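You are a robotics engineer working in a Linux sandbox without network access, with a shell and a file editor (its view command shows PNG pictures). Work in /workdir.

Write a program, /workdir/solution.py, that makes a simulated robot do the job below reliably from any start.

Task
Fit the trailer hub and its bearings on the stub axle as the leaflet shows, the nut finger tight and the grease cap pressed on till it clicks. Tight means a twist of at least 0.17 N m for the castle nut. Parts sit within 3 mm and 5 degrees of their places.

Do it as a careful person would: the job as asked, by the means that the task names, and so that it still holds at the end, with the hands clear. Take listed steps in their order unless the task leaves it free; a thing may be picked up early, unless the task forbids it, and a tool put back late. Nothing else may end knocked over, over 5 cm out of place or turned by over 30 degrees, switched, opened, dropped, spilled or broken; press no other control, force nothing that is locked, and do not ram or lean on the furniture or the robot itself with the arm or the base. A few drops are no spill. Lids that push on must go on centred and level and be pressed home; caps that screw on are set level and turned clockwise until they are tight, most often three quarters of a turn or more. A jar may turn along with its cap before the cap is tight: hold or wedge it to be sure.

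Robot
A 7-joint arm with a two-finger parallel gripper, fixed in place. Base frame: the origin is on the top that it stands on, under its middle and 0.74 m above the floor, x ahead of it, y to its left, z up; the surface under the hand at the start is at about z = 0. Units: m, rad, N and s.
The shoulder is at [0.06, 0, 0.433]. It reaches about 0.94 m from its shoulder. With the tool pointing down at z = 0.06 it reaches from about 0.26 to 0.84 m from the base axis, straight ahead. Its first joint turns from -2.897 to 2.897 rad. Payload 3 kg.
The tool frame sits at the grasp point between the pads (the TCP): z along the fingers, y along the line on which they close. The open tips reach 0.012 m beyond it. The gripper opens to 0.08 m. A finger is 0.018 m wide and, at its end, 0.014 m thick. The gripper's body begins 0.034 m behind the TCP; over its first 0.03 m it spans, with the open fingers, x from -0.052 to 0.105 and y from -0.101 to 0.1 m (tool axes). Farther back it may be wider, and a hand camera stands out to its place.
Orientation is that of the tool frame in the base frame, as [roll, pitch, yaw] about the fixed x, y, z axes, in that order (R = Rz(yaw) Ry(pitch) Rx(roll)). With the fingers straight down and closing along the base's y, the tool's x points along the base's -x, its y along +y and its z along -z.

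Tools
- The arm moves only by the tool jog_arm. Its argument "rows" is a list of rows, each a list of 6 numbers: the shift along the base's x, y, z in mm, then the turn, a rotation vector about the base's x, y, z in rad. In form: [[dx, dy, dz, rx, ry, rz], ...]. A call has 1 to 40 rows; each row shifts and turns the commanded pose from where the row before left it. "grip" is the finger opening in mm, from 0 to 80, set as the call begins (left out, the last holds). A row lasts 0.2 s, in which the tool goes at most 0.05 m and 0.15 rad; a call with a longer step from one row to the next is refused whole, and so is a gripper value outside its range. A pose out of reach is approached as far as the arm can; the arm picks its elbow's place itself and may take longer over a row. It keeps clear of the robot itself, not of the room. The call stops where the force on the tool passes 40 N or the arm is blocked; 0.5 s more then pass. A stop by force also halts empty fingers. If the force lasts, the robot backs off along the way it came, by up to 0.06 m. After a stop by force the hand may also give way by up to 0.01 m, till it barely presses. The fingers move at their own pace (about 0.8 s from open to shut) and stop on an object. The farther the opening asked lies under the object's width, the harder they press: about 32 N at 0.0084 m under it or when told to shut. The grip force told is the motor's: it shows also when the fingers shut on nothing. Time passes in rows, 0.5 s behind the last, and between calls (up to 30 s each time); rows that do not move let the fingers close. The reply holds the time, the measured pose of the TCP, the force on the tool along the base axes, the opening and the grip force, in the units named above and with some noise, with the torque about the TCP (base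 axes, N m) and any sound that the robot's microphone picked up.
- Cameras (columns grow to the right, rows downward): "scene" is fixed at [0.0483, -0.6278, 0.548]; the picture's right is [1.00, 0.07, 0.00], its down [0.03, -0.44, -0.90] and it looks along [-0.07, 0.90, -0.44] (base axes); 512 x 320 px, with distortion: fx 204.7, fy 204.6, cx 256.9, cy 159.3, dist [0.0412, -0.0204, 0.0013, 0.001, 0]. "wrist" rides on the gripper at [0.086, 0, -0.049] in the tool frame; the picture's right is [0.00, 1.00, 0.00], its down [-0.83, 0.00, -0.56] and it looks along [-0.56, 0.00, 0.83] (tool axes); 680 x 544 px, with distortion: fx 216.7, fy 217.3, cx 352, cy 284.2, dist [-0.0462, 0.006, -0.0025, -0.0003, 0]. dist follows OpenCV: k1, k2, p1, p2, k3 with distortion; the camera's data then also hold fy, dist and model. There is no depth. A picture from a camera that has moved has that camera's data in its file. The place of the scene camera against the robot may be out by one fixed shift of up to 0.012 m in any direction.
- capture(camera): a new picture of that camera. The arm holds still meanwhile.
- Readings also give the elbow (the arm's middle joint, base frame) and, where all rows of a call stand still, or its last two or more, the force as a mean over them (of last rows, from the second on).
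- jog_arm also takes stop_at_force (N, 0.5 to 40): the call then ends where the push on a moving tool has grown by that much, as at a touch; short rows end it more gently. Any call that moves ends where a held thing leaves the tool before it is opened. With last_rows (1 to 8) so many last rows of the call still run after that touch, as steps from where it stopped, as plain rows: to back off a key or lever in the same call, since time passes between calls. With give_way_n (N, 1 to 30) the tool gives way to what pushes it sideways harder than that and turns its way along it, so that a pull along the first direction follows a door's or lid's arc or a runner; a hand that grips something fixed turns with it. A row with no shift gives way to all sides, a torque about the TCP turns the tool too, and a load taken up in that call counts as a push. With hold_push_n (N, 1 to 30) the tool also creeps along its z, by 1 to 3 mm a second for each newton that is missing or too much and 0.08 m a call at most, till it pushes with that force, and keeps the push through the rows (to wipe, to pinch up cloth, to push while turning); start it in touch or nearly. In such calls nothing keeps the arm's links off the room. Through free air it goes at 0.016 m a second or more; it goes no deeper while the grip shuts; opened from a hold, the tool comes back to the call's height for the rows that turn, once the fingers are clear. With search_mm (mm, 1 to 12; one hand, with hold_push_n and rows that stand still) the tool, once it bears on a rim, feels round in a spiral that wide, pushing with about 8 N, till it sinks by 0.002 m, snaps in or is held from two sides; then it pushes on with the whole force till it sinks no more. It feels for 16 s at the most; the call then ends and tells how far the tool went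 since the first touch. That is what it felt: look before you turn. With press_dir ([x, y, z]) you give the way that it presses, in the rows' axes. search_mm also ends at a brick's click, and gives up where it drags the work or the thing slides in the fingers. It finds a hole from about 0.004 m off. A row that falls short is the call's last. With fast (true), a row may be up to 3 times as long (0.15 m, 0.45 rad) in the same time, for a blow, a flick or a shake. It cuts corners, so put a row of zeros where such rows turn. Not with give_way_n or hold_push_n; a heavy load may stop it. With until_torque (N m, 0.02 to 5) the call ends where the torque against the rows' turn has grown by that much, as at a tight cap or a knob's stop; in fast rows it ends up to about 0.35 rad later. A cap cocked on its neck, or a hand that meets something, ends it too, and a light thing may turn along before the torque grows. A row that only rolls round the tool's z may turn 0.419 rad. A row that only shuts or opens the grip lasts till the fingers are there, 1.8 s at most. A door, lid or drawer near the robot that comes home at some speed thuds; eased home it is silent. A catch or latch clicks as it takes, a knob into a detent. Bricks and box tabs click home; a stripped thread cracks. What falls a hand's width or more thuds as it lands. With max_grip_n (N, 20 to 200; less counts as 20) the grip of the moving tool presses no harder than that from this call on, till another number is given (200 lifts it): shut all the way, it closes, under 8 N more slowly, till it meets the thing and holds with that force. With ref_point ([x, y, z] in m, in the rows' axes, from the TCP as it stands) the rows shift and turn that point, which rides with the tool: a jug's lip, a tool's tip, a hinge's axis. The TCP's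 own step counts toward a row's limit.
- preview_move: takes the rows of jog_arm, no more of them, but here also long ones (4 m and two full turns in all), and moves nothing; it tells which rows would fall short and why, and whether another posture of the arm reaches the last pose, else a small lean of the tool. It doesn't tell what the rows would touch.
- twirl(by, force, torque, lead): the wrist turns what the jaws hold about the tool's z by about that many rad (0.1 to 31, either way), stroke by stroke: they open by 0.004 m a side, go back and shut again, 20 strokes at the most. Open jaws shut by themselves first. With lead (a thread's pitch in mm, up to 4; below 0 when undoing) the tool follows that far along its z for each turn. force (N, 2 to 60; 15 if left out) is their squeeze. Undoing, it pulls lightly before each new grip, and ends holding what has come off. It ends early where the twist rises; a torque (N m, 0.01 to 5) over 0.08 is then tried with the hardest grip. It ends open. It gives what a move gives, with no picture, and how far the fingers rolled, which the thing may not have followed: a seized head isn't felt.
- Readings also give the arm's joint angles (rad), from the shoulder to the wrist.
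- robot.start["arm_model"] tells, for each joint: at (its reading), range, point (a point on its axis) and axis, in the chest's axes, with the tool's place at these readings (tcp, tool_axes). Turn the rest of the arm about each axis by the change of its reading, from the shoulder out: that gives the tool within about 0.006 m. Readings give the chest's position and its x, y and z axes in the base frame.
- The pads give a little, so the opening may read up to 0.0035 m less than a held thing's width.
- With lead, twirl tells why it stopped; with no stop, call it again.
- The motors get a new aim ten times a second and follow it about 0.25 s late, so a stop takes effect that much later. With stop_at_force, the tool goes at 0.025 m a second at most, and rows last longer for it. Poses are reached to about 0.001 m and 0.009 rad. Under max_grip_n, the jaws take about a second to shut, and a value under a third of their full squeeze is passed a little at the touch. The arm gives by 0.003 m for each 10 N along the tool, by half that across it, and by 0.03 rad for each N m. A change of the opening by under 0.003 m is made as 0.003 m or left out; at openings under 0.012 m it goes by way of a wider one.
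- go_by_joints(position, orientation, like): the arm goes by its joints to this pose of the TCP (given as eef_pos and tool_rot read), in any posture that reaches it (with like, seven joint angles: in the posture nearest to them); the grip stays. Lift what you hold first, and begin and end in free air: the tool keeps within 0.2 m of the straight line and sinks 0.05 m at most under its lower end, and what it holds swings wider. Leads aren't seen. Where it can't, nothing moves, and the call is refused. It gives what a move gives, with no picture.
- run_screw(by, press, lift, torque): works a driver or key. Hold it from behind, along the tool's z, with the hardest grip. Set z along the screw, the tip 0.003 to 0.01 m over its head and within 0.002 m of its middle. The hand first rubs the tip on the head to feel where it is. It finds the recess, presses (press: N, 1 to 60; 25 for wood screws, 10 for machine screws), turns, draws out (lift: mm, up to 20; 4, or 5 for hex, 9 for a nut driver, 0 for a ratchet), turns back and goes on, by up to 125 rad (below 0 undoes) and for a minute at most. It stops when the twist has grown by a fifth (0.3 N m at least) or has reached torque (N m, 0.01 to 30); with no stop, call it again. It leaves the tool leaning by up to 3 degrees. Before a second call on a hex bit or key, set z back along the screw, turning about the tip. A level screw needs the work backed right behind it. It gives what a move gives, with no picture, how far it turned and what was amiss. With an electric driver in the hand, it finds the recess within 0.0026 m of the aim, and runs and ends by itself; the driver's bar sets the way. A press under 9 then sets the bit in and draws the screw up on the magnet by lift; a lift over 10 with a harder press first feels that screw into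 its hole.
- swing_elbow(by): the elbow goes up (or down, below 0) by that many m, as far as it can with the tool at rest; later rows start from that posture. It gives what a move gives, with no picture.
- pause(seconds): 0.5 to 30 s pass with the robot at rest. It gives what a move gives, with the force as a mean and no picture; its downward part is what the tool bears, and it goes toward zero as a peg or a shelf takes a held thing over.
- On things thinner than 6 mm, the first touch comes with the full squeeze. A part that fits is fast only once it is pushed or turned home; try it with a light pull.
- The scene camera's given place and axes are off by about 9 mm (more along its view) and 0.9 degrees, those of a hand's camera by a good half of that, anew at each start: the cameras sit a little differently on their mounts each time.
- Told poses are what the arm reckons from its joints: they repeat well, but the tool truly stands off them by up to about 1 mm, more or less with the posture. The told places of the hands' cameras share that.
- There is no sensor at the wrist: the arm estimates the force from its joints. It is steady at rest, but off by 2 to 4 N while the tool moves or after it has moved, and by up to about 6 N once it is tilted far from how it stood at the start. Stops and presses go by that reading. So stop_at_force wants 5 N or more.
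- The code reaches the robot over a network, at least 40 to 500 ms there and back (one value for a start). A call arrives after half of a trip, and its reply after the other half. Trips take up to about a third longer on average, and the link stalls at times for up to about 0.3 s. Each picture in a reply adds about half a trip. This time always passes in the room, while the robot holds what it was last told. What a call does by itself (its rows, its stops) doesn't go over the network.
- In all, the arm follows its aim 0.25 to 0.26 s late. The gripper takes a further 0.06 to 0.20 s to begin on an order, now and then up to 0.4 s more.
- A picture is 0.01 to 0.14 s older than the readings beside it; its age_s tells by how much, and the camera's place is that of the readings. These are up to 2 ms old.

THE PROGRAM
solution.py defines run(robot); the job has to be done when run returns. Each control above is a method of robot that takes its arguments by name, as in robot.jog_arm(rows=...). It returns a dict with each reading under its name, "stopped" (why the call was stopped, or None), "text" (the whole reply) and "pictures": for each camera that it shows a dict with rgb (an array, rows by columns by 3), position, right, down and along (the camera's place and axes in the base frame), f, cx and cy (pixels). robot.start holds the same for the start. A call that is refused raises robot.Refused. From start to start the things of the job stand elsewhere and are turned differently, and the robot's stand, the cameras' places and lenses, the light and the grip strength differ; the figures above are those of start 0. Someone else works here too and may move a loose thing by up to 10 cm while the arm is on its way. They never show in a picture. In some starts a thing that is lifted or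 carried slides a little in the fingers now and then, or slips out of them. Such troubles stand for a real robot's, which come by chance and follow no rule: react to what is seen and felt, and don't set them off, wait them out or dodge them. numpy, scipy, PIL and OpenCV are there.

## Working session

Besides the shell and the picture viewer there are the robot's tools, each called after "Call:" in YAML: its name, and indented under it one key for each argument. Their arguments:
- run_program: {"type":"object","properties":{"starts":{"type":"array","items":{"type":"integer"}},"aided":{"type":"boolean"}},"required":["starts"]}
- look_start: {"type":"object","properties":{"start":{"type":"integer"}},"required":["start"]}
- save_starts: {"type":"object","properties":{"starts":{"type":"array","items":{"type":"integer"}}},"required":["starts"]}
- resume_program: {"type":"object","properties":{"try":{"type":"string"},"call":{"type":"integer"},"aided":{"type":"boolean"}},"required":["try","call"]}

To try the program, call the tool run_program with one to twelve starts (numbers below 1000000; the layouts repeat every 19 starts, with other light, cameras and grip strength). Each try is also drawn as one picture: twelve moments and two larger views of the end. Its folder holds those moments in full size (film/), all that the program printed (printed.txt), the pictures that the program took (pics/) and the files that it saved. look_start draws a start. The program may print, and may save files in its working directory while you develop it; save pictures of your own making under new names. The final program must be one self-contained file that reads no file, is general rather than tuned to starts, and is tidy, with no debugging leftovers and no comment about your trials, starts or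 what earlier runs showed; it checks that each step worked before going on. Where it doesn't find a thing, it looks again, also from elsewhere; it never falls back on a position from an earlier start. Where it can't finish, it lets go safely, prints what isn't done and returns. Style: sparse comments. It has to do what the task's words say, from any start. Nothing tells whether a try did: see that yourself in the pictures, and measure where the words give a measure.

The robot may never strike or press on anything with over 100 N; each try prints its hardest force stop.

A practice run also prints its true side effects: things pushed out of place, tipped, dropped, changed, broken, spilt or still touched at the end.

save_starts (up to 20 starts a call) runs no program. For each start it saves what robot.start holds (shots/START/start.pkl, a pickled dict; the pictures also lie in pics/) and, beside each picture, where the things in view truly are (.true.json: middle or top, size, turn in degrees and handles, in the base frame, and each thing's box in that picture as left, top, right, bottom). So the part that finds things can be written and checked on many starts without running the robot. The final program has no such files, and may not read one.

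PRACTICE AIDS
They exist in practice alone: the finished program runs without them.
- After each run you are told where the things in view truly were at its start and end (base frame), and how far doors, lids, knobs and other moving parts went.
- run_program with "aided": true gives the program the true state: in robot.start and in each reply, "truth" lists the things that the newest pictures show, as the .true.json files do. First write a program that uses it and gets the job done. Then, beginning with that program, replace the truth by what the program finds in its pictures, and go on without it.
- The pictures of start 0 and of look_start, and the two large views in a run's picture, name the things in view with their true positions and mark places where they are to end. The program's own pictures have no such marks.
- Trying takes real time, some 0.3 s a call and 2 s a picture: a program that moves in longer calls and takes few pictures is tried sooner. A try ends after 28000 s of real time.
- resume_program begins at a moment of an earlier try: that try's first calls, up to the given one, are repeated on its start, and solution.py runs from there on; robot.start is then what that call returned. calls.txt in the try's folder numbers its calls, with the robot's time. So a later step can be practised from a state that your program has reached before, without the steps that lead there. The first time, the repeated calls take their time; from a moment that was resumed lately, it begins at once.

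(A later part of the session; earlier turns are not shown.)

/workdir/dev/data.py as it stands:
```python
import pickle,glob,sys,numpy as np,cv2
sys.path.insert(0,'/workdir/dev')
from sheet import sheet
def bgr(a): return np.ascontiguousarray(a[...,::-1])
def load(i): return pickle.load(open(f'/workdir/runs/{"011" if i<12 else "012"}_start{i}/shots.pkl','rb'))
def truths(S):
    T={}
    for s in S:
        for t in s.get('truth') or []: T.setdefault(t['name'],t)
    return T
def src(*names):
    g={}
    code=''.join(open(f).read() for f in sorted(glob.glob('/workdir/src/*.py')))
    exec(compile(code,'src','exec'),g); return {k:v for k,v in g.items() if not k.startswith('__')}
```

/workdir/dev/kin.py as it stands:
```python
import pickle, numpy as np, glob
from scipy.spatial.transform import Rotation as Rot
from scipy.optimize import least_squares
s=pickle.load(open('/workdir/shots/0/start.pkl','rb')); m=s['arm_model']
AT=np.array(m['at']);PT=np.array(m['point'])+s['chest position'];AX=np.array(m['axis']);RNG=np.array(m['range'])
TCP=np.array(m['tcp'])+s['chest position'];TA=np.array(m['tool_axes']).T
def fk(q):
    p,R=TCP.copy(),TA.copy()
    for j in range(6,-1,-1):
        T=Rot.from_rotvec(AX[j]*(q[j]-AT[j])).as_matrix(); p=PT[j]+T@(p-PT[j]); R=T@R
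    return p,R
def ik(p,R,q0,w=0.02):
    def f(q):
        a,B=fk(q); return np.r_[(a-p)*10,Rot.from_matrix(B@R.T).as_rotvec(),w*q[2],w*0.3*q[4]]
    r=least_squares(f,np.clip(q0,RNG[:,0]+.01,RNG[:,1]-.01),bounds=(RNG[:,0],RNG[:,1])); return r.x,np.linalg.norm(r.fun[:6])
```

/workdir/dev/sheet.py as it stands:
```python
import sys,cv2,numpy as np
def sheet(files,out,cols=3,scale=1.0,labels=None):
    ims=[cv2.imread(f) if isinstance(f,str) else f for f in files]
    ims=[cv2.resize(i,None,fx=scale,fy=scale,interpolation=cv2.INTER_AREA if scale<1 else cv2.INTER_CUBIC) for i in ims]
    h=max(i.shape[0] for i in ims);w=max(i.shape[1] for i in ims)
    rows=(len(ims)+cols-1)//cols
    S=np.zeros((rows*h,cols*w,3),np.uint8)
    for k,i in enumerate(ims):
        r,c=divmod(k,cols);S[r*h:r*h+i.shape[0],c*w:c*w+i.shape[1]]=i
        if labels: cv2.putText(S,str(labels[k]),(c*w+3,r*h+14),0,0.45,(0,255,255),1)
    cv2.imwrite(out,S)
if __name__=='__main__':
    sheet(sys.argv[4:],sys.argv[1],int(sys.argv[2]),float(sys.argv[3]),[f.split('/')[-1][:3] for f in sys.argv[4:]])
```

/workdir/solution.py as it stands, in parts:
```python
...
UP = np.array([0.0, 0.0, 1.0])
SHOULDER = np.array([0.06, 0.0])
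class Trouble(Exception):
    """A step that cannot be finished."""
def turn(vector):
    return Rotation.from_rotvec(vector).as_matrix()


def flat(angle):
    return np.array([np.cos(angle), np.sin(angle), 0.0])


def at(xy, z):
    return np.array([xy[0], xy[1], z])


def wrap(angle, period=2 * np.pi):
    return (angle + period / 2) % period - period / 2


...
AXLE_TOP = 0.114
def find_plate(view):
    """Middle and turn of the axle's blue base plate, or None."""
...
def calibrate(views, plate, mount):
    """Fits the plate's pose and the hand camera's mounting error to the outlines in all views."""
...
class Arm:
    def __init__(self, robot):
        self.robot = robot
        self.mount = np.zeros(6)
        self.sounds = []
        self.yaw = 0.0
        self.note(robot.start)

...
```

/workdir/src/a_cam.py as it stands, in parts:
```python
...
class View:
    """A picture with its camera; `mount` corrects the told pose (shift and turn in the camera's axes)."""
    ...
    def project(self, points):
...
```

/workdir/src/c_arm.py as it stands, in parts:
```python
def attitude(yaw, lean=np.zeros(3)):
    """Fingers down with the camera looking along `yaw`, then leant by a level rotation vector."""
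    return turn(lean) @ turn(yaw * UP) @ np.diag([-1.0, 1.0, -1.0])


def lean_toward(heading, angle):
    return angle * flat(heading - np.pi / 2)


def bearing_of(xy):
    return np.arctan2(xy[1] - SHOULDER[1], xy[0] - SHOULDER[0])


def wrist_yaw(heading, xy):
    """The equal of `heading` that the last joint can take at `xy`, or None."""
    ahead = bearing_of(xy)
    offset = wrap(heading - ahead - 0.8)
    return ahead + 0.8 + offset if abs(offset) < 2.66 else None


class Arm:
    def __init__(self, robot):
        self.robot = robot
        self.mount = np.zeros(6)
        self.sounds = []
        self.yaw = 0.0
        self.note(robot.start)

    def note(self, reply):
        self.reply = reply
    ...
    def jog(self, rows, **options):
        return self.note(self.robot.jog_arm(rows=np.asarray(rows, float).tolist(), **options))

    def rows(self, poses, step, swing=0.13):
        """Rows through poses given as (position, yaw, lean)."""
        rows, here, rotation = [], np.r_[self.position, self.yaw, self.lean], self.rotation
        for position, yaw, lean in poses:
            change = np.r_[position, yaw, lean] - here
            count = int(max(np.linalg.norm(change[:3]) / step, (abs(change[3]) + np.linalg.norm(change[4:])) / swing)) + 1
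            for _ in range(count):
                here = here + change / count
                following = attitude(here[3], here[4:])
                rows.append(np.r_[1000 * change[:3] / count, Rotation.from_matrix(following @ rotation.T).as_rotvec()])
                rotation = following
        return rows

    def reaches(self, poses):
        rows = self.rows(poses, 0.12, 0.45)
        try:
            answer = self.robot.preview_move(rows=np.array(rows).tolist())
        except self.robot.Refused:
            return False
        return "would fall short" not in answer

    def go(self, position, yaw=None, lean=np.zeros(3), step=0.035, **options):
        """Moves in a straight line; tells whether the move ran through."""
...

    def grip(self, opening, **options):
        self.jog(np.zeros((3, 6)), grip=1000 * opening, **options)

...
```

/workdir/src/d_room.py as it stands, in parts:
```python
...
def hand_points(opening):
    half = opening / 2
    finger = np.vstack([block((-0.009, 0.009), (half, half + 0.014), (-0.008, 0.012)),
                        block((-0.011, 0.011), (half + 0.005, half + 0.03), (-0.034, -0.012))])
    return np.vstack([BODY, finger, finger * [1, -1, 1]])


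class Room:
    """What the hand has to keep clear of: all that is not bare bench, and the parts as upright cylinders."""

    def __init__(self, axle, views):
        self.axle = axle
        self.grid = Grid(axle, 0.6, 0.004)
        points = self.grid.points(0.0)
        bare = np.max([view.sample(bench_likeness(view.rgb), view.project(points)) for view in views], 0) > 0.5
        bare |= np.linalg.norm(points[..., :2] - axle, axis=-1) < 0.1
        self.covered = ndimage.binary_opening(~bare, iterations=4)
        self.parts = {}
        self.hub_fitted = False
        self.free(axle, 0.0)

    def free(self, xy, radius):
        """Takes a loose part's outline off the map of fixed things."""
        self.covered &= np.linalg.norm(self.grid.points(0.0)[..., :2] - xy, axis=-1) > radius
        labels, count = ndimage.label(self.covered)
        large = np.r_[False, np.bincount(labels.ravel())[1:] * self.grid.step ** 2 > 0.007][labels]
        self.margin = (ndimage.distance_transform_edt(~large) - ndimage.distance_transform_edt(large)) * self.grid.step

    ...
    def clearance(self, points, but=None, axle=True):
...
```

Call:
run_program:
  starts: [1]

```text
start 1: the program ran to its end; ended at 81 s after 36 calls; force stops 0; side effects: none; picture: runs/015_start1/film.png
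truly, at the start (base frame, m): hub oil seal middle [0.585, 0.483, 0.005], turned -87.0 degrees; large taper bearing middle [0.566, 0.326, 0.008], turned 165.0 degrees; trailer hub middle [0.439, 0.038, 0.03], turned -153.0 degrees; small taper bearing middle [0.616, 0.265, 0.007], turned -81.0 degrees; thrust washer middle [0.706, 0.281, 0.018], turned -135.0 degrees; castle nut middle [0.813, 0.266, 0.008], turned -23.0 degrees; grease cap middle [0.639, 0.076, 0.018], turned -5.0 degrees
truly, at the end (base frame, m): hub oil seal middle [0.585, 0.483, 0.005], turned -87.0 degrees; large taper bearing middle [0.566, 0.326, 0.008], turned 165.0 degrees; trailer hub middle [0.439, 0.038, 0.03], turned -153.0 degrees; small taper bearing middle [0.616, 0.265, 0.007], turned -81.0 degrees; castle nut middle [0.813, 0.266, 0.008], turned -23.0 degrees; grease cap middle [0.639, 0.076, 0.018], turned -5.0 degrees
eset 4 [0.23 0.38 0.3 ] [1.16, -0.16, -0.01, 2.64, 0.0, 0.67, -0.8] 
  go 6 [0.23 0.38 0.17] [1.14, 0.21, 0.0, 2.66, -0.01, 0.27, -0.79] 
  go 8 [0.18 0.27 0.17] [1.12, 0.01, 0.04, 3.02, 0.01, 0.12, -0.82] 
  go 10 [0.16 0.22 0.12] [0.94, 0.32, -0.11, 2.81, -2.01, -0.04, 0.9] 
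  go 11 [0.16 0.22 0.12] [0.94, 0.32, -0.11, 2.81, -2.01, -0.04, 0.89] 
  go 13 [0.15 0.2  0.17] [1.88, 0.22, -0.96, 2.81, -2.4, -0.27, 1.4] 
  go 15 [0.23 0.39 0.17] [1.36, 0.58, -0.28, 2.02, -2.86, -0.57, 2.08] 
off -1.0
reset 20 [0.23 0.38 0.3 ] [1.12, -0.16, 0.03, 2.64, 0.0, 0.66, 0.99] 
  go 22 [0.23 0.38 0.17] [1.1, 0.22, 0.04, 2.65, -0.04, 0.28, 1.03] 
  go 24 [0.18 0.27 0.17] [1.09, 0.0, 0.06, 3.02, -0.02, 0.12, 1.02] 
  go 26 [0.15 0.2  0.1 ] [1.58, 0.38, -0.1, 2.79, 2.25, 0.05, -0.92] 
  go 28 [0.15 0.2  0.08] [1.28, 0.5, 0.0, 2.65, 2.8, 0.01, -1.68] 
  go 30 [0.15 0.2  0.17] [0.73, 0.18, 0.58, 2.76, 2.7, -0.25, -1.56] 
  go 32 [0.23 0.39 0.17] [0.93, 0.58, 0.29, 2.02, 2.85, -0.57, -1.87] 
off 2.6
reset 37 [0.23 0.38 0.3 ] [1.09, -0.16, 0.07, 2.64, 0.02, 0.66, -2.61] 
  go 39 [0.23 0.38 0.17] [1.13, 0.22, 0.02, 2.65, -0.0, 0.28, -2.6] 
  go 40 [0.18 0.27 0.17] [1.09, 0.01, 0.06, 3.02, 0.02, 0.12, -2.61] 
  go 43 [0.15 0.2  0.1 ] [0.7, 0.39, 0.12, 2.79, -2.27, 0.06, -0.66] 
  go 44 [0.15 0.2  0.07] [0.61, 0.52, 0.21, 2.73, -2.37, 0.15, -0.58] 
  go 47 [0.15 0.2  0.17] [1.91, 0.22, -0.99, 2.82, -2.37, -0.27, -0.44] 
  go 49 [0.24 0.39 0.17] [1.35, 0.57, -0.28, 2.03, -2.84, -0.57, 0.25] 
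off -1.8
reset 54 [0.23 0.38 0.3 ] [1.11, -0.16, 0.04, 2.64, 0.01, 0.67, 1.79] 
  go 55 [0.23 0.38 0.17] [1.09, 0.22, 0.05, 2.65, -0.04, 0.28, 1.83] 
  go 57 [0.18 0.27 0.17] [1.06, 0.0, 0.1, 3.02, 0.06, 0.11, 1.75] 
  go 60 [0.16 0.22 0.12] [1.38, 0.33, 0.09, 2.8, 2.07, -0.04, 0.04] 
  go 61 [0.16 0.22 0.12] [1.38, 0.33, 0.09, 2.8, 2.07, -0.04, 0.04] 
  go 63 [0.15 0.2  0.17] [0.22, 0.29, 1.22, 2.86, 2.15, -0.32, -0.11] 
  go 65 [0.24 0.39 0.17] [0.93, 0.58, 0.29, 2.01, 2.85, -0.58, -1.07] 
off 3.3
reset 70 [0.23 0.38 0.3 ] [1.09, -0.16, 0.06, 2.64, 0.02, 0.66, -3.31] 
  go 72 [0.23 0.38 0.17] [1.13, 0.22, 0.01, 2.65, -0.0, 0.27, -3.3] 
  go 73 [0.18 0.27 0.17] [1.11, 0.01, 0.03, 3.01, -0.05, 0.12, -3.26] 
  go 76 [0.16 0.21 0.11] [0.83, 0.34, -0.02, 2.81, -2.05, -0.01, -1.59] 
  go 77 [0.16 0.21 0.11] [0.83, 0.34, -0.02, 2.81, -2.05, -0.01, -1.59] 
  go 79 [0.15 0.2  0.17] [1.84, 0.22, -0.91, 2.8, -2.45, -0.27, -1.03] 
  go 81 [0.24 0.39 0.17] [1.37, 0.58, -0.29, 2.02, -2.86, -0.57, -0.42]
```

```bash
cd /workdir
python3 - <<'E'
import sys; sys.path.insert(0,'dev')
from data import *
g=src(); View=g['View']
S=pickle.load(open('runs/013_start20/shots.pkl','rb'))
ims=[];lab=[]
names=[]
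for s in S:
    if s['part'] and s['part'] not in names: names.append(s['part'])
for n in names:
    for tag in ('hover','close','lifted','over','low','placed'):
        s=[s for s in S if s['part']==n and s['tag']==tag][-1]
        t=[t for t in s['truth'] if t['name']==n][0]
        v=View(s,s['mount']); uv=v.project(np.array([t['centre']]))[0]
        d=np.linalg.norm(v.eye-t['centre']); h=int(217*(max(t['size'])*0.5+0.022)/d*1.1)
        im=cv2.getRectSubPix(bgr(s['rgb']),(2*h,2*h),tuple(map(float,uv)))
        ims.append(cv2.resize(im,(200,200),interpolation=cv2.INTER_CUBIC)); lab.append(tag)
sheet(ims,'pics/a.png',6,1,lab)
E
```

```text
(no output)
```

View /workdir/pics/a.png

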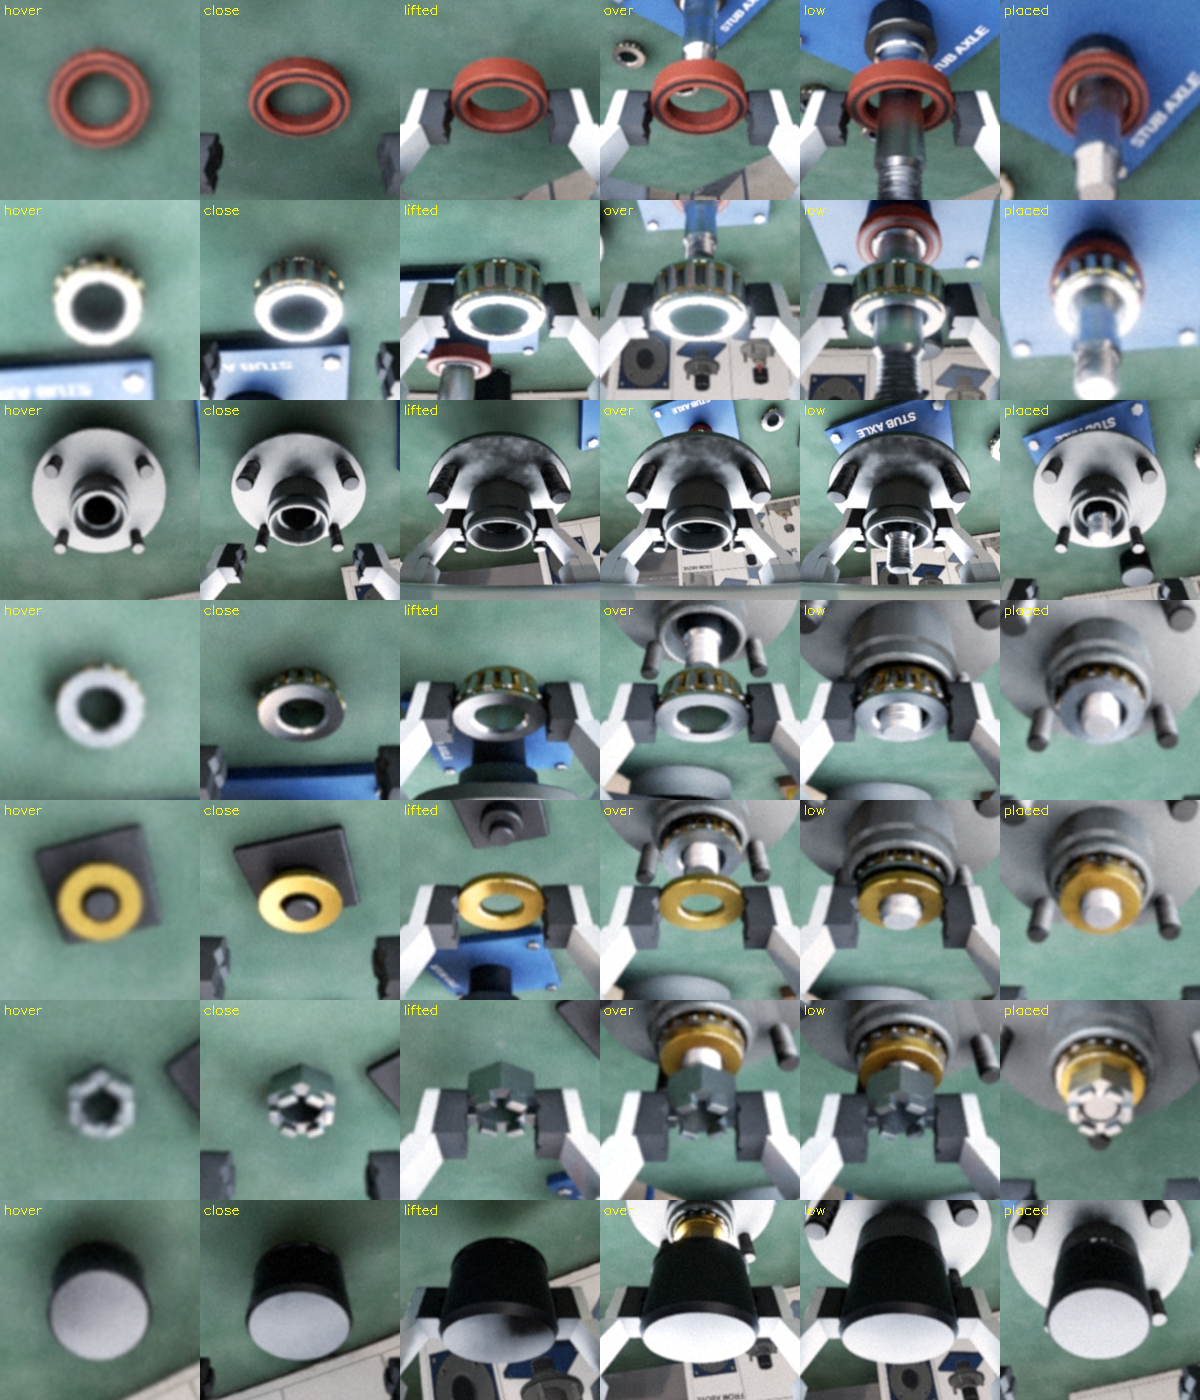

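```bash
cd /workdir; python3 - <<'E'
import re
p='src/c_arm.py'; s=open(p).read()
s=s.replace('''class Arm:
    def __init__''','''def reach_margins(position, rotation):
    """How much nearer to the base, and how much farther out, the wrist could go from this pose."""
    outward, fingers = flat(bearing_of(position)), rotation[:, 2]
    across = outward - (outward @ fingers) * fingers
    wrist = position - 0.207 * fingers - 0.088 * across / np.linalg.norm(across) - at(SHOULDER, 0.433)
    nearest = np.sqrt(max(0.175 ** 2, 0.232 ** 2 - wrist[2] ** 2))
    return wrist @ outward - nearest, 0.7 - np.linalg.norm(wrist)


class Arm:
    def __init__''')
a=s.index('    def rows(self'); b=s.index('    def reaches(')
s=s[:a]+'''    def rows(self, poses, step, swing=0.13):
        """Rows through poses given as (position, yaw, lean), bent round the zone where the wrist would flip."""
        rows, here = [], np.r_[self.position, self.yaw, self.lean]
        position, rotation = self.position, self.rotation
        for pose in poses:
            change = np.r_[pose] - here
            count = int(max(np.linalg.norm(change[:3]) / step, (abs(change[3]) + np.linalg.norm(change[4:])) / swing)) + 1
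            for _ in range(count):
                here = here + change / count
                turned = attitude(here[3], here[4:])
                shift = here[:3] - min(0, reach_margins(here[:3], turned)[0]) * flat(bearing_of(here)) - position
                shift *= min(1, 1.35 * step / max(np.linalg.norm(shift), 1e-9))
                rows.append(np.r_[1000 * shift, Rotation.from_matrix(turned @ rotation.T).as_rotvec()])
                position, rotation = position + shift, turned
        return rows

'''+s[b:]
s=s.replace('''    def grip(self''','''    def settle(self, position, yaw, lean=np.zeros(3)):
        """Moves to a pose and takes up what it lands beside it."""
        for _ in range(3):
            if not self.go(position, yaw, lean):
                return False
            if np.linalg.norm((self.position - position)[:2]) < 0.0005:
                break
        return True

    def unwind(self):
        """Brings the empty hand's arm back to its plain posture, elbow up, if it has left it."""
        joints = self.reply["joint angles"]
        if abs(joints[2]) > 0.9 or abs(joints[4]) > 1.2:
            ahead = bearing_of(self.position)
            self.go(at(self.position, 0.36), None, self.lean)
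            self.note(self.robot.go_by_joints(position=(at(SHOULDER, 0.38) + 0.38 * flat(ahead)).tolist(),
                                              orientation=[0.0, np.pi, ahead + 0.8], like=[ahead, -0.4, 0, 2.6, 0, 0.9, -0.8]))

    def grip(self''')
open(p,'w').write(s)
p='src/d_room.py'; s=open(p).read()
s=s.replace('''    def __init__(self, axle, views):
        self.axle = axle
''','''    def __init__(self, plate, views):
        self.axle = axle = plate[:2]
        self.plate_turn = plate[2]
''')
open(p,'w').write(s)
E
python3 -c "
import numpy as np
from scipy.spatial.transform import Rotation as R
a=1.3
print(R.from_euler('xyz',[0,np.pi,a]).as_matrix().round(3)); print((R.from_euler('z',a).as_matrix()@np.diag([-1,1,-1])).round(3))"
cat > dev/aided2.py <<'E'

import pickle
from collections import namedtuple
Part = namedtuple('Part', 'name radius height width grasp seat')
Sighting = namedtuple('Sighting', 'xy top angle')
SEAL = Part('hub oil seal', 0.024, 0.009, 0.048, -0.0042, 0.043)
LARGE = Part('large taper bearing', 0.0225, 0.016, 0.0445, 0.0028, 0.060)
HUB = Part('trailer hub', 0.06, 0.06, 0.052, 0.008, 0.095)
SMALL = Part('small taper bearing', 0.019, 0.014, 0.038, -0.002, 0.098)
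WASHER = Part('thrust washer', 0.017, 0.004, 0.034, -0.006, 0.102)
NUT = Part('castle nut', 0.014, 0.015, 0.024, 0.0018, 0.117)
CAP = Part('grease cap', 0.026, 0.036, 0.052, 0.011, 0.123)
PARTS = [SEAL, LARGE, HUB, SMALL, WASHER, NUT, CAP]
SHOTS = []
TIP = 0.012
def LOG(*a): print(*a, file=open('log.txt', 'a'))
_note = Arm.note
def note(self, r):
    _note(self, r)
    if r['stopped'] and 'touch' not in r['stopped'] and 'grown' not in r['stopped']: LOG('  !', r['stopped'][:70], self.position.round(3))
    if r.get('heard'): LOG('  ~', r['heard'])
    if 'out of reach' in r['text']: LOG('  short', self.position.round(3), np.round(r['joint angles'], 2))
    return r
Arm.note = note

class Job:
    def __init__(self, robot):
        self.robot = robot; self.arm = Arm(robot); self.done = []
    def look(self, tag, part=None):
        arm = self.arm
        r = self.robot.capture(camera='wrist'); p = dict(r['pictures']['wrist'])
        p.update(tag=tag, part=part and part.name, p=arm.position, R=arm.rotation, truth=r.get('truth'), width=arm.width, mount=arm.mount, axle=getattr(self, 'axle', None), q=arm.reply['joint angles']); SHOTS.append(p)
        self.truth = {t['name']: t for t in r['truth']}
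        if hasattr(self, 'room'):
            for q in PARTS:
                if q.name in self.truth and q not in self.done:
                    t = self.truth[q.name]; self.room.parts[q] = Sighting(np.array(t['centre'][:2]), t['foot_top_z'][1], np.radians(t['yaw']))
        if part and tag not in ('hover', 'close'):
            t = self.truth.get(part.name)
            LOG(tag, t and (((np.array(t['centre']) - arm.position) @ arm.rotation * 1000).round(0).tolist() if tag in ('held', 'lifted', 'over', 'low') else t['foot_top_z'], t['tilt']), arm.width)
        return View(p, arm.mount)
    def survey(self):
        arm = self.arm
        found = [f for f in (find_plate(View(self.robot.start['pictures'][c])) for c in ('wrist', 'scene')) if f is not None]
        plate = found[0]
        ahead = bearing_of(plate)
        arm.go(at(arm.position, 0.35)); arm.go(at(plate, 0.35), ahead - 1.5)
        views = []
        for offset in (-1.5, 0, 1.5, 3.0):
            arm.go(at(plate, 0.28) + 0.06 * flat(ahead), ahead + offset); views.append(self.look('survey'))
        plate = [f for f in map(find_plate, views) if f is not None][0]
        plate, arm.mount, _ = calibrate(views, plate, arm.mount)
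        for offset in (3.0, 1.5, 0, -1.5):
            arm.go(at(plate, 0.15), ahead + offset); views.append(self.look('calib'))
        plate, arm.mount, miss = calibrate(views, plate, arm.mount)
        LOG('calib', plate.round(4), (arm.mount * 1000).round(1), round(miss, 2))
        self.axle = plate[:2]
        self.room = Room(plate, views[:4])
        for s in SHOTS:
            for t in s['truth']:
                for q in PARTS:
                    if q.name == t['name']: self.room.parts[q] = Sighting(np.array(t['centre'][:2]), t['foot_top_z'][1], np.radians(t['yaw']))
        self.room.free(self.room.parts[HUB].xy, 0.1)
    def plan(self, part, seen):
        arm = self.arm
        z = max(seen.top - part.grasp, seen.top - part.height + 0.0132 if part is not WASHER else 0.0132)
        hand = hand_points(part.width + 0.018)
        headings = {HUB: seen.angle + np.arange(4) * np.pi / 2, NUT: seen.angle + np.pi / 2 + np.arange(6) * np.pi / 3}.get(part, np.arange(36) * np.pi / 18)
        options = []
        for heading in headings:
            yaw = wrist_yaw(heading, seen.xy)
            if yaw is None: continue
            for pitch in (0, 0.17, -0.17, 0.35, -0.35, 0.5, -0.5):
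                lean = lean_toward(yaw, pitch); R = attitude(yaw, lean); p = at(seen.xy, z + 0.009 * abs(np.sin(pitch)) + TIP * (np.cos(pitch) - 1))
                if min(reach_margins(p, R)) < 0: continue
                gap = self.room.clearance(p + hand @ R.T, but=part)
                options.append((400 * max(0, 0.008 - gap) + 30 * max(0, 0.03 - gap) + 10 * abs(pitch) + 0.08 * abs(yaw - arm.yaw), gap, p, yaw, lean))
        for k, (cost, gap, p, yaw, lean) in enumerate(sorted(options, key=lambda o: o[0])[:12]):
            if arm.reaches([(at(p, 0.15), yaw, lean), (p, yaw, lean)]):
                LOG('plan', part.name, k, round(gap, 3), round(yaw - bearing_of(p), 2), round(np.linalg.norm(lean), 2)); return p, yaw, lean
        raise Trouble('no plan')
    def pick(self, part):
        arm = self.arm
        for attempt in range(6):
            arm.go(at(arm.position, max(0.15, arm.position[2])), None, arm.lean); arm.unwind()
            seen = self.room.parts[part]; p, yaw, lean = self.plan(part, seen)
            arm.go(at(p, 0.15), yaw, lean, grip=1000 * (part.width + 0.018)); self.look('hover', part)
            if np.linalg.norm(self.room.parts[part].xy - seen.xy) > 0.004: LOG('MOVED', seen.xy, self.room.parts[part].xy); continue
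            arm.settle(at(p, seen.top + 0.03), yaw, lean); self.look('close', part)
            if np.linalg.norm(self.room.parts[part].xy - seen.xy) > 0.004: LOG('MOVED late', seen.xy, self.room.parts[part].xy); continue
            if not arm.go(p, yaw, lean, step=0.006, stop_at_force=8): LOG('touch', (arm.position - p).round(4), arm.reply['wrist_force'])
            arm.grip(0.041 if part is SEAL else 0, max_grip_n=20 if part is CAP else 35)
            if np.linalg.norm(lean) and part is NUT:
                spots = [seen.xy + d * flat(a)[:2] for d in (0.06, 0.1, 0.14) for a in np.arange(12) * np.pi / 6]
                spots = [s for s in spots if 0.3 < np.linalg.norm(s - SHOULDER) < 0.72]
                spot = max(spots, key=lambda s: self.room.clearance(at(s, p[2]) + hand_points(0.06) @ arm.rotation.T, but=part))
                arm.go(p + 0.05 * UP, yaw, lean); arm.go(at(spot, p[2] + 0.05), yaw, lean); arm.go(at(spot, p[2] - 0.001), yaw, lean, step=0.004, stop_at_force=6)
                arm.grip(part.width + 0.018); arm.go(at(spot, 0.1), yaw, lean); self.look('moved', part); continue
            arm.go(at(p, p[2] + 0.04), yaw, lean, step=0.015); self.look('lifted', part)
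            return p[2] - seen.top + part.height, yaw, lean
        raise Trouble('pick')
    def axle_yaw(self, yaw):
        return np.clip(yaw, bearing_of(self.axle) - 1.6, bearing_of(self.axle) + 3.2)
    def fit(self, part):
        arm = self.arm
        for attempt in range(6):
            hang, yaw0, lean0 = self.pick(part)
            over = max(AXLE_TOP + hang + (0.012 if part is CAP else 0.008), 0.135)
            yaw = self.axle_yaw(yaw0 + (bearing_of(self.axle) - bearing_of(arm.position)) * bool(np.linalg.norm(lean0))); lean = turn((yaw - yaw0) * UP) @ lean0
            arm.go(at(arm.position, over + 0.01), yaw0, lean0, step=0.025) and arm.go(at(self.axle, over + 0.01), yaw, lean, step=0.025) and arm.settle(at(self.axle, over), yaw, lean)
            self.look('over', part); LOG('  q', np.round(arm.reply['joint angles'], 1))
            t = self.truth.get(part.name)
            if t is None or np.linalg.norm(np.array(t['centre']) - arm.position) > 0.035 or arm.width < 0.015:
                LOG('LOST'); arm.grip(0.06); arm.go(at(arm.position, 0.2)); self.look('lost', part); continue
            if np.linalg.norm(arm.position[:2] - self.axle) > 0.003:
                LOG('HALTED'); arm.go(at(arm.position, over + 0.01), arm.yaw, arm.lean); arm.go(at(self.axle, over + 0.01), yaw, lean, step=0.025); arm.settle(at(self.axle, over), yaw, lean)
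            break
        self.done.append(part); self.room.parts.pop(part, None)
        ok = arm.go(at(self.axle, max(0.081, part.seat - part.height + hang - 0.012)), yaw, lean, step=0.003, stop_at_force=8)
        LOG('lowered', ok, round(arm.position[2] - hang + part.height - part.seat, 4), arm.reply['wrist_force'], arm.reply['torque'])
        if part is NUT:
            for k in range(5):
                r = arm.note(self.robot.twirl(by=31, force=15, torque=0.25, lead=1.5)); LOG('twirl', {k: v for k, v in r.items() if k not in ('text', 'pictures', 'eef_pos', 'tool_rot', 'joint angles', 'elbow', 'chest position', 'chest axes', 'truth', 'wrist_force')}, round(arm.position[2], 4))
                if r['stopped']: break
        arm.grip(part.width + 0.014)
        arm.go(at(self.axle, 0.15), self.axle_yaw(arm.yaw), lean)
        if np.linalg.norm(lean): arm.go(at(self.axle, 0.15), yaw)
        self.look('placed', part)
    def press(self, part, opening, force):
        arm = self.arm
        arm.go(at(self.axle, 0.15 if part is CAP else 0.14), grip=1000 * opening)
        arm.go(at(self.axle, part.seat + TIP + 0.012), step=0.008, stop_at_force=force)
        if not arm.reply['stopped']: arm.jog([[0, 0, -1, 0, 0, 0]] * 26, stop_at_force=force)
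        LOG('press', part.name, round(arm.position[2] - TIP - part.seat, 4), arm.reply['wrist_force'], arm.reply['stopped'] is not None)
        arm.go(at(self.axle, 0.15)); self.look('pressed', part)
    def press_seal(self):
        arm = self.arm; options = []
        hand = hand_points(0.033)
        for heading in np.arange(36) * np.pi / 18:
            yaw = wrist_yaw(heading + np.pi, self.axle); away = abs(wrap(heading - bearing_of(self.axle)))
            if yaw is None or away < 1.1: continue
            lean = lean_toward(heading, np.radians(55)); R = attitude(yaw, lean)
            p = at(self.axle, 0.043) - R @ [-0.009, 0, 0.012]
            if min(reach_margins(p, R) + reach_margins(at(p, 0.15), R)) < 0: continue
            gap = self.room.clearance(p + hand @ R.T, axle=False)
            options.append((400 * max(0, 0.01 - gap) + 30 * max(0, 0.03 - gap) - 0.2 * away, gap, p, yaw, lean))
        for k, (cost, gap, p, yaw, lean) in enumerate(sorted(options, key=lambda o: o[0])):
            if arm.reaches([(at(p, 0.16), yaw, np.zeros(3)), (at(p, 0.16), yaw, lean), (p - 0.01 * UP, yaw, lean)]): break
        else: raise Trouble('no press plan')
        LOG('press plan', k, round(gap, 3), round(yaw - bearing_of(p), 2))
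        arm.go(at(p, 0.16), yaw, grip=33); arm.go(at(p, 0.16), yaw, lean); arm.settle(at(p, 0.135), yaw, lean); LOG('  q', np.round(arm.reply['joint angles'], 1))
        ok = arm.go(p + 0.02 * UP, yaw, lean, step=0.006, stop_at_force=10); arm.settle(p + 0.019 * UP, yaw, lean)
        arm.jog([[0, 0, -1, 0, 0, 0]] * 38, stop_at_force=30); LOG('pressed', ok, ((arm.position - p) * 1000).round(1), arm.reply['stopped'] is not None)
        arm.go(at(p, 0.16), yaw, lean, step=0.02); arm.go(at(self.axle, 0.15), yaw); self.look('pressed', SEAL)
    def run(self):
        arm = self.arm
        self.survey()
        self.fit(SEAL); self.press_seal()
        self.fit(LARGE); self.fit(HUB); self.room.hub_fitted = True; self.press(HUB, 0.034, 12)
        self.fit(SMALL); self.press(SMALL, 0.022, 12); self.fit(WASHER); self.press(WASHER, 0.021, 12)
        self.fit(NUT); self.press(NUT, 0.014, 8); self.fit(CAP); self.press(CAP, 0.02, 32)
        arm.go(at(self.axle, 0.22))

def run(robot):
    try: Job(robot).run()
    except Trouble as e: print(e); LOG('TROUBLE', e)
    finally: pickle.dump(SHOTS, open('shots.pkl', 'wb'))
E
cat src/*.py dev/aided2.py > solution.py; python3 -c "import solution"
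```

```text
[[-0.267 -0.964  0.   ]
 [-0.964  0.267  0.   ]
 [-0.    -0.    -1.   ]]
[[-0.267 -0.964  0.   ]
 [-0.964  0.267  0.   ]
 [ 0.     0.    -1.   ]]
```

Call:
run_program:
  starts: [24,37,26]
  aided: true

```text
start 24: the program ran to its end; ended at 445 s after 205 calls; force stops 0; side effects: none; picture: runs/016_start24/film.png
truly, at the start (base frame, m): hub oil seal middle [0.415, 0.355, 0.005], turned 108.0 degrees; large taper bearing middle [0.634, 0.252, 0.008], turned 124.0 degrees; trailer hub middle [0.254, -0.073, 0.03], turned -108.0 degrees; small taper bearing middle [0.384, 0.238, 0.007], turned -163.0 degrees; thrust washer middle [0.6, 0.175, 0.018], turned -135.0 degrees; castle nut middle [0.443, -0.03, 0.008], turned -67.0 degrees; grease cap middle [0.52, 0.126, 0.018], turned 150.0 degrees; hub leaflet middle [0.598, -0.133, 0.133], turned -149.0 degrees
truly, at the end (base frame, m): trailer hub middle [0.414, 0.082, 0.065], turned -78.0 degrees; grease cap middle [0.414, 0.082, 0.105], turned 146.0 degrees; hub leaflet middle [0.598, -0.133, 0.133], turned -149.0 degrees

start 37: the program ran to its end; ended at 432 s after 202 calls; force stops 0; side effects: none; picture: runs/016_start37/film.png
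truly, at the start (base frame, m): hub oil seal middle [0.478, -0.056, 0.005], turned 128.0 degrees; large taper bearing middle [0.689, -0.376, 0.008], turned -50.0 degrees; trailer hub middle [0.24, -0.14, 0.03], turned 93.0 degrees; small taper bearing middle [0.646, -0.174, 0.007], turned -128.0 degrees; thrust washer middle [0.648, -0.3, 0.018], turned 180.0 degrees; castle nut middle [0.355, -0.116, 0.008], turned 148.0 degrees; grease cap middle [0.241, -0.276, 0.018], turned 1.0 degrees
truly, at the end (base frame, m): trailer hub middle [0.451, -0.235, 0.065], turned 99.0 degrees; grease cap middle [0.451, -0.235, 0.105], turned 1.0 degrees; hub leaflet middle [0.442, -0.549, 0.133], turned -179.0 degrees

start 26: the program ran to its end; ended at 427 s after 213 calls; force stops 1, the hardest at 40 N; side effects: none; picture: runs/016_start26/film.png
truly, at the start (base frame, m): hub oil seal middle [0.329, 0.14, 0.005], turned 109.0 degrees; large taper bearing middle [0.305, 0.331, 0.008], turned -121.0 degrees; trailer hub middle [0.349, 0.68, 0.03], turned -98.0 degrees; small taper bearing middle [0.189, 0.299, 0.007], turned 50.0 degrees; thrust washer middle [0.25, 0.252, 0.018], turned 90.0 degrees; castle nut middle [0.351, 0.205, 0.008], turned 58.0 degrees; grease cap middle [0.399, 0.32, 0.018], turned 121.0 degrees
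truly, at the end (base frame, m): trailer hub middle [0.315, 0.451, 0.065], turned -98.0 degrees; grease cap middle [0.315, 0.451, 0.105], turned 120.0 degrees; hub leaflet middle [-0.004, 0.485, 0.133], turned 90.0 degrees
solution.py:152: RuntimeWarning: invalid value encountered in arccos
  angle = facing + side * np.arccos(radius / np.linalg.norm(offset))
```

```bash
cd /workdir; cut -c1-250 runs/016_start24/log.txt; echo; grep -v "^lifted\|^plan\|  q" runs/016_start26/log.txt | cut -c1-200
```

```text
calib [0.4133 0.0817 0.7862] [ 1.6  2.6 -1.  -4.6 -1.7  1. ] 0.18
plan hub oil seal 0 0.033 0.26 0.0
lifted ([1.0, -0.0, 9.0], 0) 0.0417
over ([0.0, 0.0, 11.0], 0) 0.0415
  q [ 0.1  0.3  0.1  2.8 -0.3  0.1 -0.6]
lowered True 0.0333 [0.6, -0.4, -1.1] [0.21, 0.05, 0.41]
placed ([0.035, 0.051], 8) 0.0618
press plan 0 0.033 1.85
  q [ 0.5  0.4  0.1  2.6 -1.4  1.  -0.2]
  ! stopped in row 29: the force on the tool changed by as much as was ask [0.411 0.086 0.057]
pressed True [ 0.1  0.2 -0.1] True
pressed ([0.034, 0.043], 0) 0.0329
plan large taper bearing 0 0.027 1.51 0.0
lifted ([-1.0, -0.0, 5.0], 1) 0.0429
over ([-0.0, 0.0, 5.0], 0) 0.0429
  q [-0.1  0.3  0.2  2.8 -0.5  0.1 -1.3]
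lowered True 0.0243 [0.0, -2.1, -1.8] [0.31, -0.1, 0.31]
placed ([0.044, 0.06], 0) 0.0589
plan trailer hub 0 0.051 3.19 0.35
lifted ([8.0, -1.0, 23.0], 0) 0.0519
over ([10.0, 0.0, 25.0], 1) 0.0517
  q [-0.8  0.3  0.9  2.6 -0.4  0.8 -2.9]
  ! stopped in row 30: the force on the tool changed by as much as was ask [0.414 0.082 0.092]
lowered False 0.0025 [0.4, -0.5, -8.1] [0.08, 0.04, 0.09]
placed ([0.034, 0.096], 1) 0.0657
  ! stopped in row 16: the force on the tool changed by as much as was ask [0.412 0.081 0.107]
press trailer hub 0.0001 [0.3, -1.3, -0.1] True
pressed ([0.035, 0.095], 0) 0.0338
plan small taper bearing 0 0.034 -1.33 0.0
lifted ([-0.0, 0.0, 8.0], 1) 0.0367
over ([-0.0, 0.0, 9.0], 1) 0.0367
  q [ 0.3  0.2 -0.   2.8  0.2  0.1  0.8]
  ! stopped in row 13: the force on the tool changed by as much as was ask [0.414 0.081 0.107]
lowered False 0.0072 [0.6, -1.0, 1.5] [0.26, 0.01, 0.34]
placed ([0.091, 0.106], 0) 0.0517
  ! stopped in row 13: the force on the tool changed by as much as was ask [0.414 0.082 0.114]
press small taper bearing 0.0043 [0.4, 0.5, 1.0] True
pressed ([0.088, 0.102], 0) 0.0217
plan thrust washer 0 0.024 -0.66 0.0
lifted ([1.0, 0.0, 8.0], 0) 0.0327
over ([0.0, -0.0, 8.0], 0) 0.0327
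  q [ 0.3  0.3 -0.   2.8  0.1  0.1  0.5]
  ! stopped in row 9: the force on the tool changed by as much as was aske [0.414 0.082 0.114]
lowered False 0.0061 [0.3, -0.3, -1.3] [0.13, 0.04, 0.25]
placed ([0.102, 0.106], 0) 0.0477
  ! stopped in row 13: the force on the tool changed by as much as was ask [0.413 0.082 0.118]
press thrust washer 0.0045 [0.9, -1.2, -0.7] True
pressed ([0.102, 0.106], 0) 0.0207
plan castle nut 0 -0.01 -0.57 0.0
lifted ([-0.0, 0.0, 6.0], 0) 0.0234
over ([-0.0, -0.0, 6.0], 0) 0.0234
  q [ 0.3  0.3 -0.1  2.8  0.2  0.1  0.7]
  ! stopped in row 6: the force on the tool changed by as much as was aske [0.413 0.082 0.124]
lowered False 0.0088 [0.8, -0.6, -0.1] [0.13, -0.07, 0.36]
twirl {'stopped': None, 't': 299.1, 'mean force': [0.06, -0.49, -0.46], 'torque': [0.25, -0.09, 0.23], 'grip_width': 0.0376, 'gripper_force': 0.2, 'fingers rolled': 17.453, 'strokes': 7} 0.12
twirl {'stopped': None, 't': 360.5, 'mean force': [-0.41, 0.56, -1.32], 'torque': [0.0, -0.1, 0.25], 'grip_width': 0.0376, 'gripper_force': 0.0, 'fingers rolled': 15.708, 'strokes': 6} 0.1164
  ! the twist at the wrist rose to the torque asked for [0.414 0.081 0.115]
twirl {'stopped': 'the twist at the wrist rose to the torque asked for', 't': 394.8, 'mean force': [0.56, -1.8, -0.7], 'torque': [0.29, 0.03, 0.22], 'grip_width': 0.0376, 'gripper_force': 0.1, 'fingers rolled': 4.102, 'strokes': 4} 0.1151
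placed ([0.102, 0.117], 0) 0.0376
  ! stopped in row 17: the force on the tool changed by as much as was ask [0.413 0.082 0.129]
press castle nut -0.0001 [-1.0, -1.5, -0.4] True
pressed ([0.102, 0.117], 0) 0.0137
plan grease cap 0 0.008 3.22 0.17
lifted ([2.0, 0.0, 8.0], 0) 0.0507
over ([1.0, -1.0, 8.0], 1) 0.0507
  q [-0.5  0.3  0.7  2.7 -0.4  0.4 -2.9]
  ! stopped in row 15: the force on the tool changed by as much as was ask [0.414 0.082 0.114]
lowered False 0.0007 [1.8, 1.2, 0.3] [-0.07, -0.04, 0.28]
placed ([0.088, 0.124], 0) 0.0657
  ! stopped in row 22: the force on the tool changed by as much as was ask [0.414 0.081 0.136]
  ~ snap
press grease cap 0.0005 [-2.7, -1.6, 8.8] True
pressed ([0.087, 0.123], 0) 0.0196

calib [0.3152 0.4497 0.0017] [-2.8  1.   1.1  1.6  1.7  7.9] 0.2
MOVED late [0.329 0.14 ] [0.313 0.085]
over ([2.0, 0.0, 11.0], 0) 0.0397
lowered True 0.0328 [0.9, -0.1, -0.8] [-0.03, 0.05, 0.11]
placed ([0.04, 0.053], 3) 0.0618
press plan 0 0.033 -0.01
  ! stopped in row 32: the force on the tool changed by as much as was ask [0.32  0.459 0.058]
pressed True [2.1 4.8 0.2] True
pressed ([0.034, 0.043], 0) 0.0326
over ([1.0, 0.0, 5.0], 1) 0.0442
lowered True 0.0227 [0.1, -1.2, -0.2] [0.19, -0.01, 0.11]
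placed ([0.044, 0.06], 0) 0.0582
over ([0.0, 1.0, 21.0], 0) 0.0518
  ! stopped in row 32: the force on the tool changed by as much as was ask [0.315 0.45  0.086]
lowered False -0.0007 [-0.8, -0.1, -5.3] [0.11, -0.11, 0.08]
placed ([0.035, 0.095], 0) 0.0659
  ! stopped in row 13: the force on the tool passed its limit at 40 N (the [0.316 0.45  0.107]
press trailer hub 0.0004 [0.4, -1.6, 1.7] True
pressed ([0.035, 0.095], 0) 0.0339
over ([-1.0, 0.0, 8.0], 0) 0.0365
  ! stopped in row 13: the force on the tool changed by as much as was ask [0.316 0.45  0.108]
lowered False 0.0075 [0.6, -1.4, 0.9] [0.06, 0.09, 0.17]
placed ([0.091, 0.106], 1) 0.0525
  ! stopped in row 12: the force on the tool changed by as much as was ask [0.315 0.449 0.115]
press small taper bearing 0.0048 [0.4, -1.1, 1.4] True
pressed ([0.088, 0.102], 0) 0.0224
over ([-0.0, 1.0, 8.0], 0) 0.0323
  ! stopped in row 9: the force on the tool changed by as much as was aske [0.315 0.45  0.115]
lowered False 0.0068 [0.7, -0.3, -0.1] [0.09, 0.04, 0.05]
placed ([0.102, 0.106], 0) 0.0483
  ! stopped in row 13: the force on the tool changed by as much as was ask [0.315 0.45  0.118]
press thrust washer 0.0044 [1.3, -2.2, 4.6] True
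pressed ([0.102, 0.106], 0) 0.0214
over ([-1.0, 0.0, 6.0], 0) 0.0237
  ! stopped in row 6: the force on the tool changed by as much as was aske [0.316 0.449 0.124]
lowered False 0.0088 [-0.1, -1.5, 1.2] [0.17, -0.03, -0.06]
twirl {'stopped': None, 't': 287.7, 'mean force': [0.31, -0.85, 0.52], 'torque': [0.06, 0.21, 0.1], 'grip_width': 0.0365, 'gripper_force': 0.0, 'stops so far': '1, the hardest at 40 N', 'fingers rolle
twirl {'stopped': None, 't': 348.8, 'mean force': [0.27, -0.22, 0.3], 'torque': [-0.09, -0.05, 0.03], 'grip_width': 0.0378, 'gripper_force': 0.0, 'stops so far': '1, the hardest at 40 N', 'fingers rol
  ! the twist at the wrist rose to the torque asked for [0.316 0.45  0.116]
twirl {'stopped': 'the twist at the wrist rose to the torque asked for', 't': 381.8, 'mean force': [-1.19, 0.77, -0.32], 'torque': [-0.21, -0.14, -0.01], 'grip_width': 0.0378, 'gripper_force': 0.1, 's
placed ([0.102, 0.117], 0) 0.0378
  ! stopped in row 15: the force on the tool changed by as much as was ask [0.315 0.45  0.129]
press castle nut 0.0004 [0.9, -0.9, 1.5] True
pressed ([0.102, 0.117], 0) 0.0138
over ([-1.0, 1.0, 6.0], 1) 0.0515
  ! stopped in row 17: the force on the tool changed by as much as was ask [0.315 0.45  0.112]
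lowered False 0.0002 [-0.7, 0.6, -2.1] [-0.09, 0.02, 0.0]
placed ([0.088, 0.124], 0) 0.0656
  ! stopped in row 26: the force on the tool changed by as much as was ask [0.316 0.45  0.136]
  ~ snap
press grease cap 0.0009 [0.2, -0.6, 1.6] True
pressed ([0.087, 0.123], 0) 0.0195
```

```bash
cd /workdir; grep -v "^lifted\|^plan\|  q\|stopped in\|twirl" runs/016_start37/log.txt | cut -c1-120 | sed -n 1,30p; python3 - <<'E'
import pickle
S=pickle.load(open('runs/016_start24/shots.pkl','rb'))
print([(i,s['tag']) for i,s in enumerate(S) if s['part']=='small taper bearing'])
E
grep -n capture runs/016_start24/calls.txt | sed -n 28,36p; ls runs/009_start1; grep -n -i "small" runs/00[89]_start1/printed.txt | cut -c1-200 | tail
```

```text
calib [ 0.4503 -0.2352  1.5686] [ -4.    1.4  -2.3   5.6   6.1 -12.7] 0.27
over ([0.0, -1.0, 10.0], 0) 0.0396
lowered True 0.0339 [-0.7, -1.2, -0.1] [-0.04, -0.24, -0.08]
placed ([0.038, 0.047], 0) 0.0622
press plan 0 0.061 0.02
pressed True [ 2.5 -2.2  0.4] True
pressed ([0.034, 0.043], 0) 0.0333
over ([-0.0, -1.0, 6.0], 0) 0.0437
lowered True 0.0232 [0.1, -2.1, -1.4] [0.19, 0.02, 0.09]
placed ([0.044, 0.06], 0) 0.0585
over ([-9.0, -1.0, 24.0], 1) 0.0518
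lowered False 0.0006 [-0.7, -0.5, -6.4] [0.0, 0.0, -0.1]
placed ([0.035, 0.095], 0) 0.0659
press trailer hub 0.0007 [0.5, -2.5, 0.9] True
pressed ([0.035, 0.095], 0) 0.034
over ([0.0, -1.0, 9.0], 0) 0.0363
lowered False 0.0076 [-1.3, -1.4, 1.9] [0.27, 0.02, -0.25]
placed ([0.084, 0.098], 0) 0.0522
press small taper bearing 0.0006 [-1.3, -1.7, 1.0] True
pressed ([0.084, 0.098], 0) 0.0222
over ([1.0, -0.0, 8.0], 0) 0.0326
lowered False 0.0024 [0.0, -0.7, 1.1] [-0.09, -0.13, -0.06]
placed ([0.098, 0.102], 0) 0.0474
press thrust washer 0.0006 [-0.5, -1.5, 0.8] True
pressed ([0.098, 0.102], 0) 0.0215
over ([-1.0, -1.0, 6.0], 0) 0.0237
lowered False 0.009 [-0.3, -2.3, 0.5] [0.08, -0.15, -0.11]
  ! the twist at the wrist rose to the torque asked for [ 0.45  -0.235  0.115]
placed ([0.102, 0.117], 0) 0.0377
press castle nut 0.0005 [0.1, -1.8, 0.0] True
[(25, 'hover'), (26, 'close'), (27, 'lifted'), (28, 'over'), (29, 'placed'), (30, 'pressed')]
111:111 169.7 s capture
117:117 176.9 s capture
121:121 183.0 s capture
126:126 190.1 s capture
130:130 193.7 s capture
132:132 195.3 s capture
136:136 200.2 s capture
141:141 206.8 s capture
145:145 212.3 s capture
calls.txt
film
film.png
pics
printed.txt
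shots.pkl
solution.py
runs/008_start1/printed.txt:20:   truth small taper bearing [0.616, 0.265, 0.007] -81.0 0 [0.0, 0.014]
runs/008_start1/printed.txt:21:   truth small taper bearing [0.616, 0.265, 0.007] -81.0 0 [0.0, 0.014]
runs/008_start1/printed.txt:23:   truth small taper bearing [0.616, 0.265, 0.007] -81.0 0 [0.0, 0.014]
runs/008_start1/printed.txt:25:   truth small taper bearing [0.616, 0.265, 0.007] -81.0 0 [0.0, 0.014]
runs/009_start1/printed.txt:2:   truth small taper bearing [0.616, 0.265, 0.164] -81.0 0 [0.157, 0.171]
runs/009_start1/printed.txt:3:   truth small taper bearing [0.52, 0.187, 0.129] -81.0 0 [0.122, 0.136]
runs/009_start1/printed.txt:5:   truth small taper bearing [0.52, 0.187, 0.1] -80.0 2 [0.093, 0.108]
runs/009_start1/printed.txt:7:   truth small taper bearing [0.519, 0.187, 0.091] -80.0 0 [0.084, 0.098]
```

```bash
cd /workdir; cat > dev/e9.py <<'E'

def run(robot):
    arm = Arm(robot); axle = np.array([0.4133, 0.0817])
    def truth():
        r = robot.capture(camera='wrist')
        return [(t['name'][:5], t['centre'], t['foot_top_z'], t['tilt']) for t in r['truth'] if 'small' in t['name'] or 'trailer' in t['name']]
    arm.go(at(axle, 0.118)); print(truth())
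    for f in (5, 10, 15, 20, 25, 30):
        r = arm.jog(np.zeros((12, 6)), hold_push_n=f); print(f, arm.position.round(4), r['wrist_force'], r['stopped'], r.get('heard'), truth())
    arm.go(at(axle, 0.15)); print(truth())
E
cat src/*.py dev/e9.py > solution.py; sed -i 's/^        self.note(robot.start)/        self.note(robot.start if "eef_pos" in robot.start else robot.pause(seconds=0.5))/' solution.py
```

```text
(no output)
```

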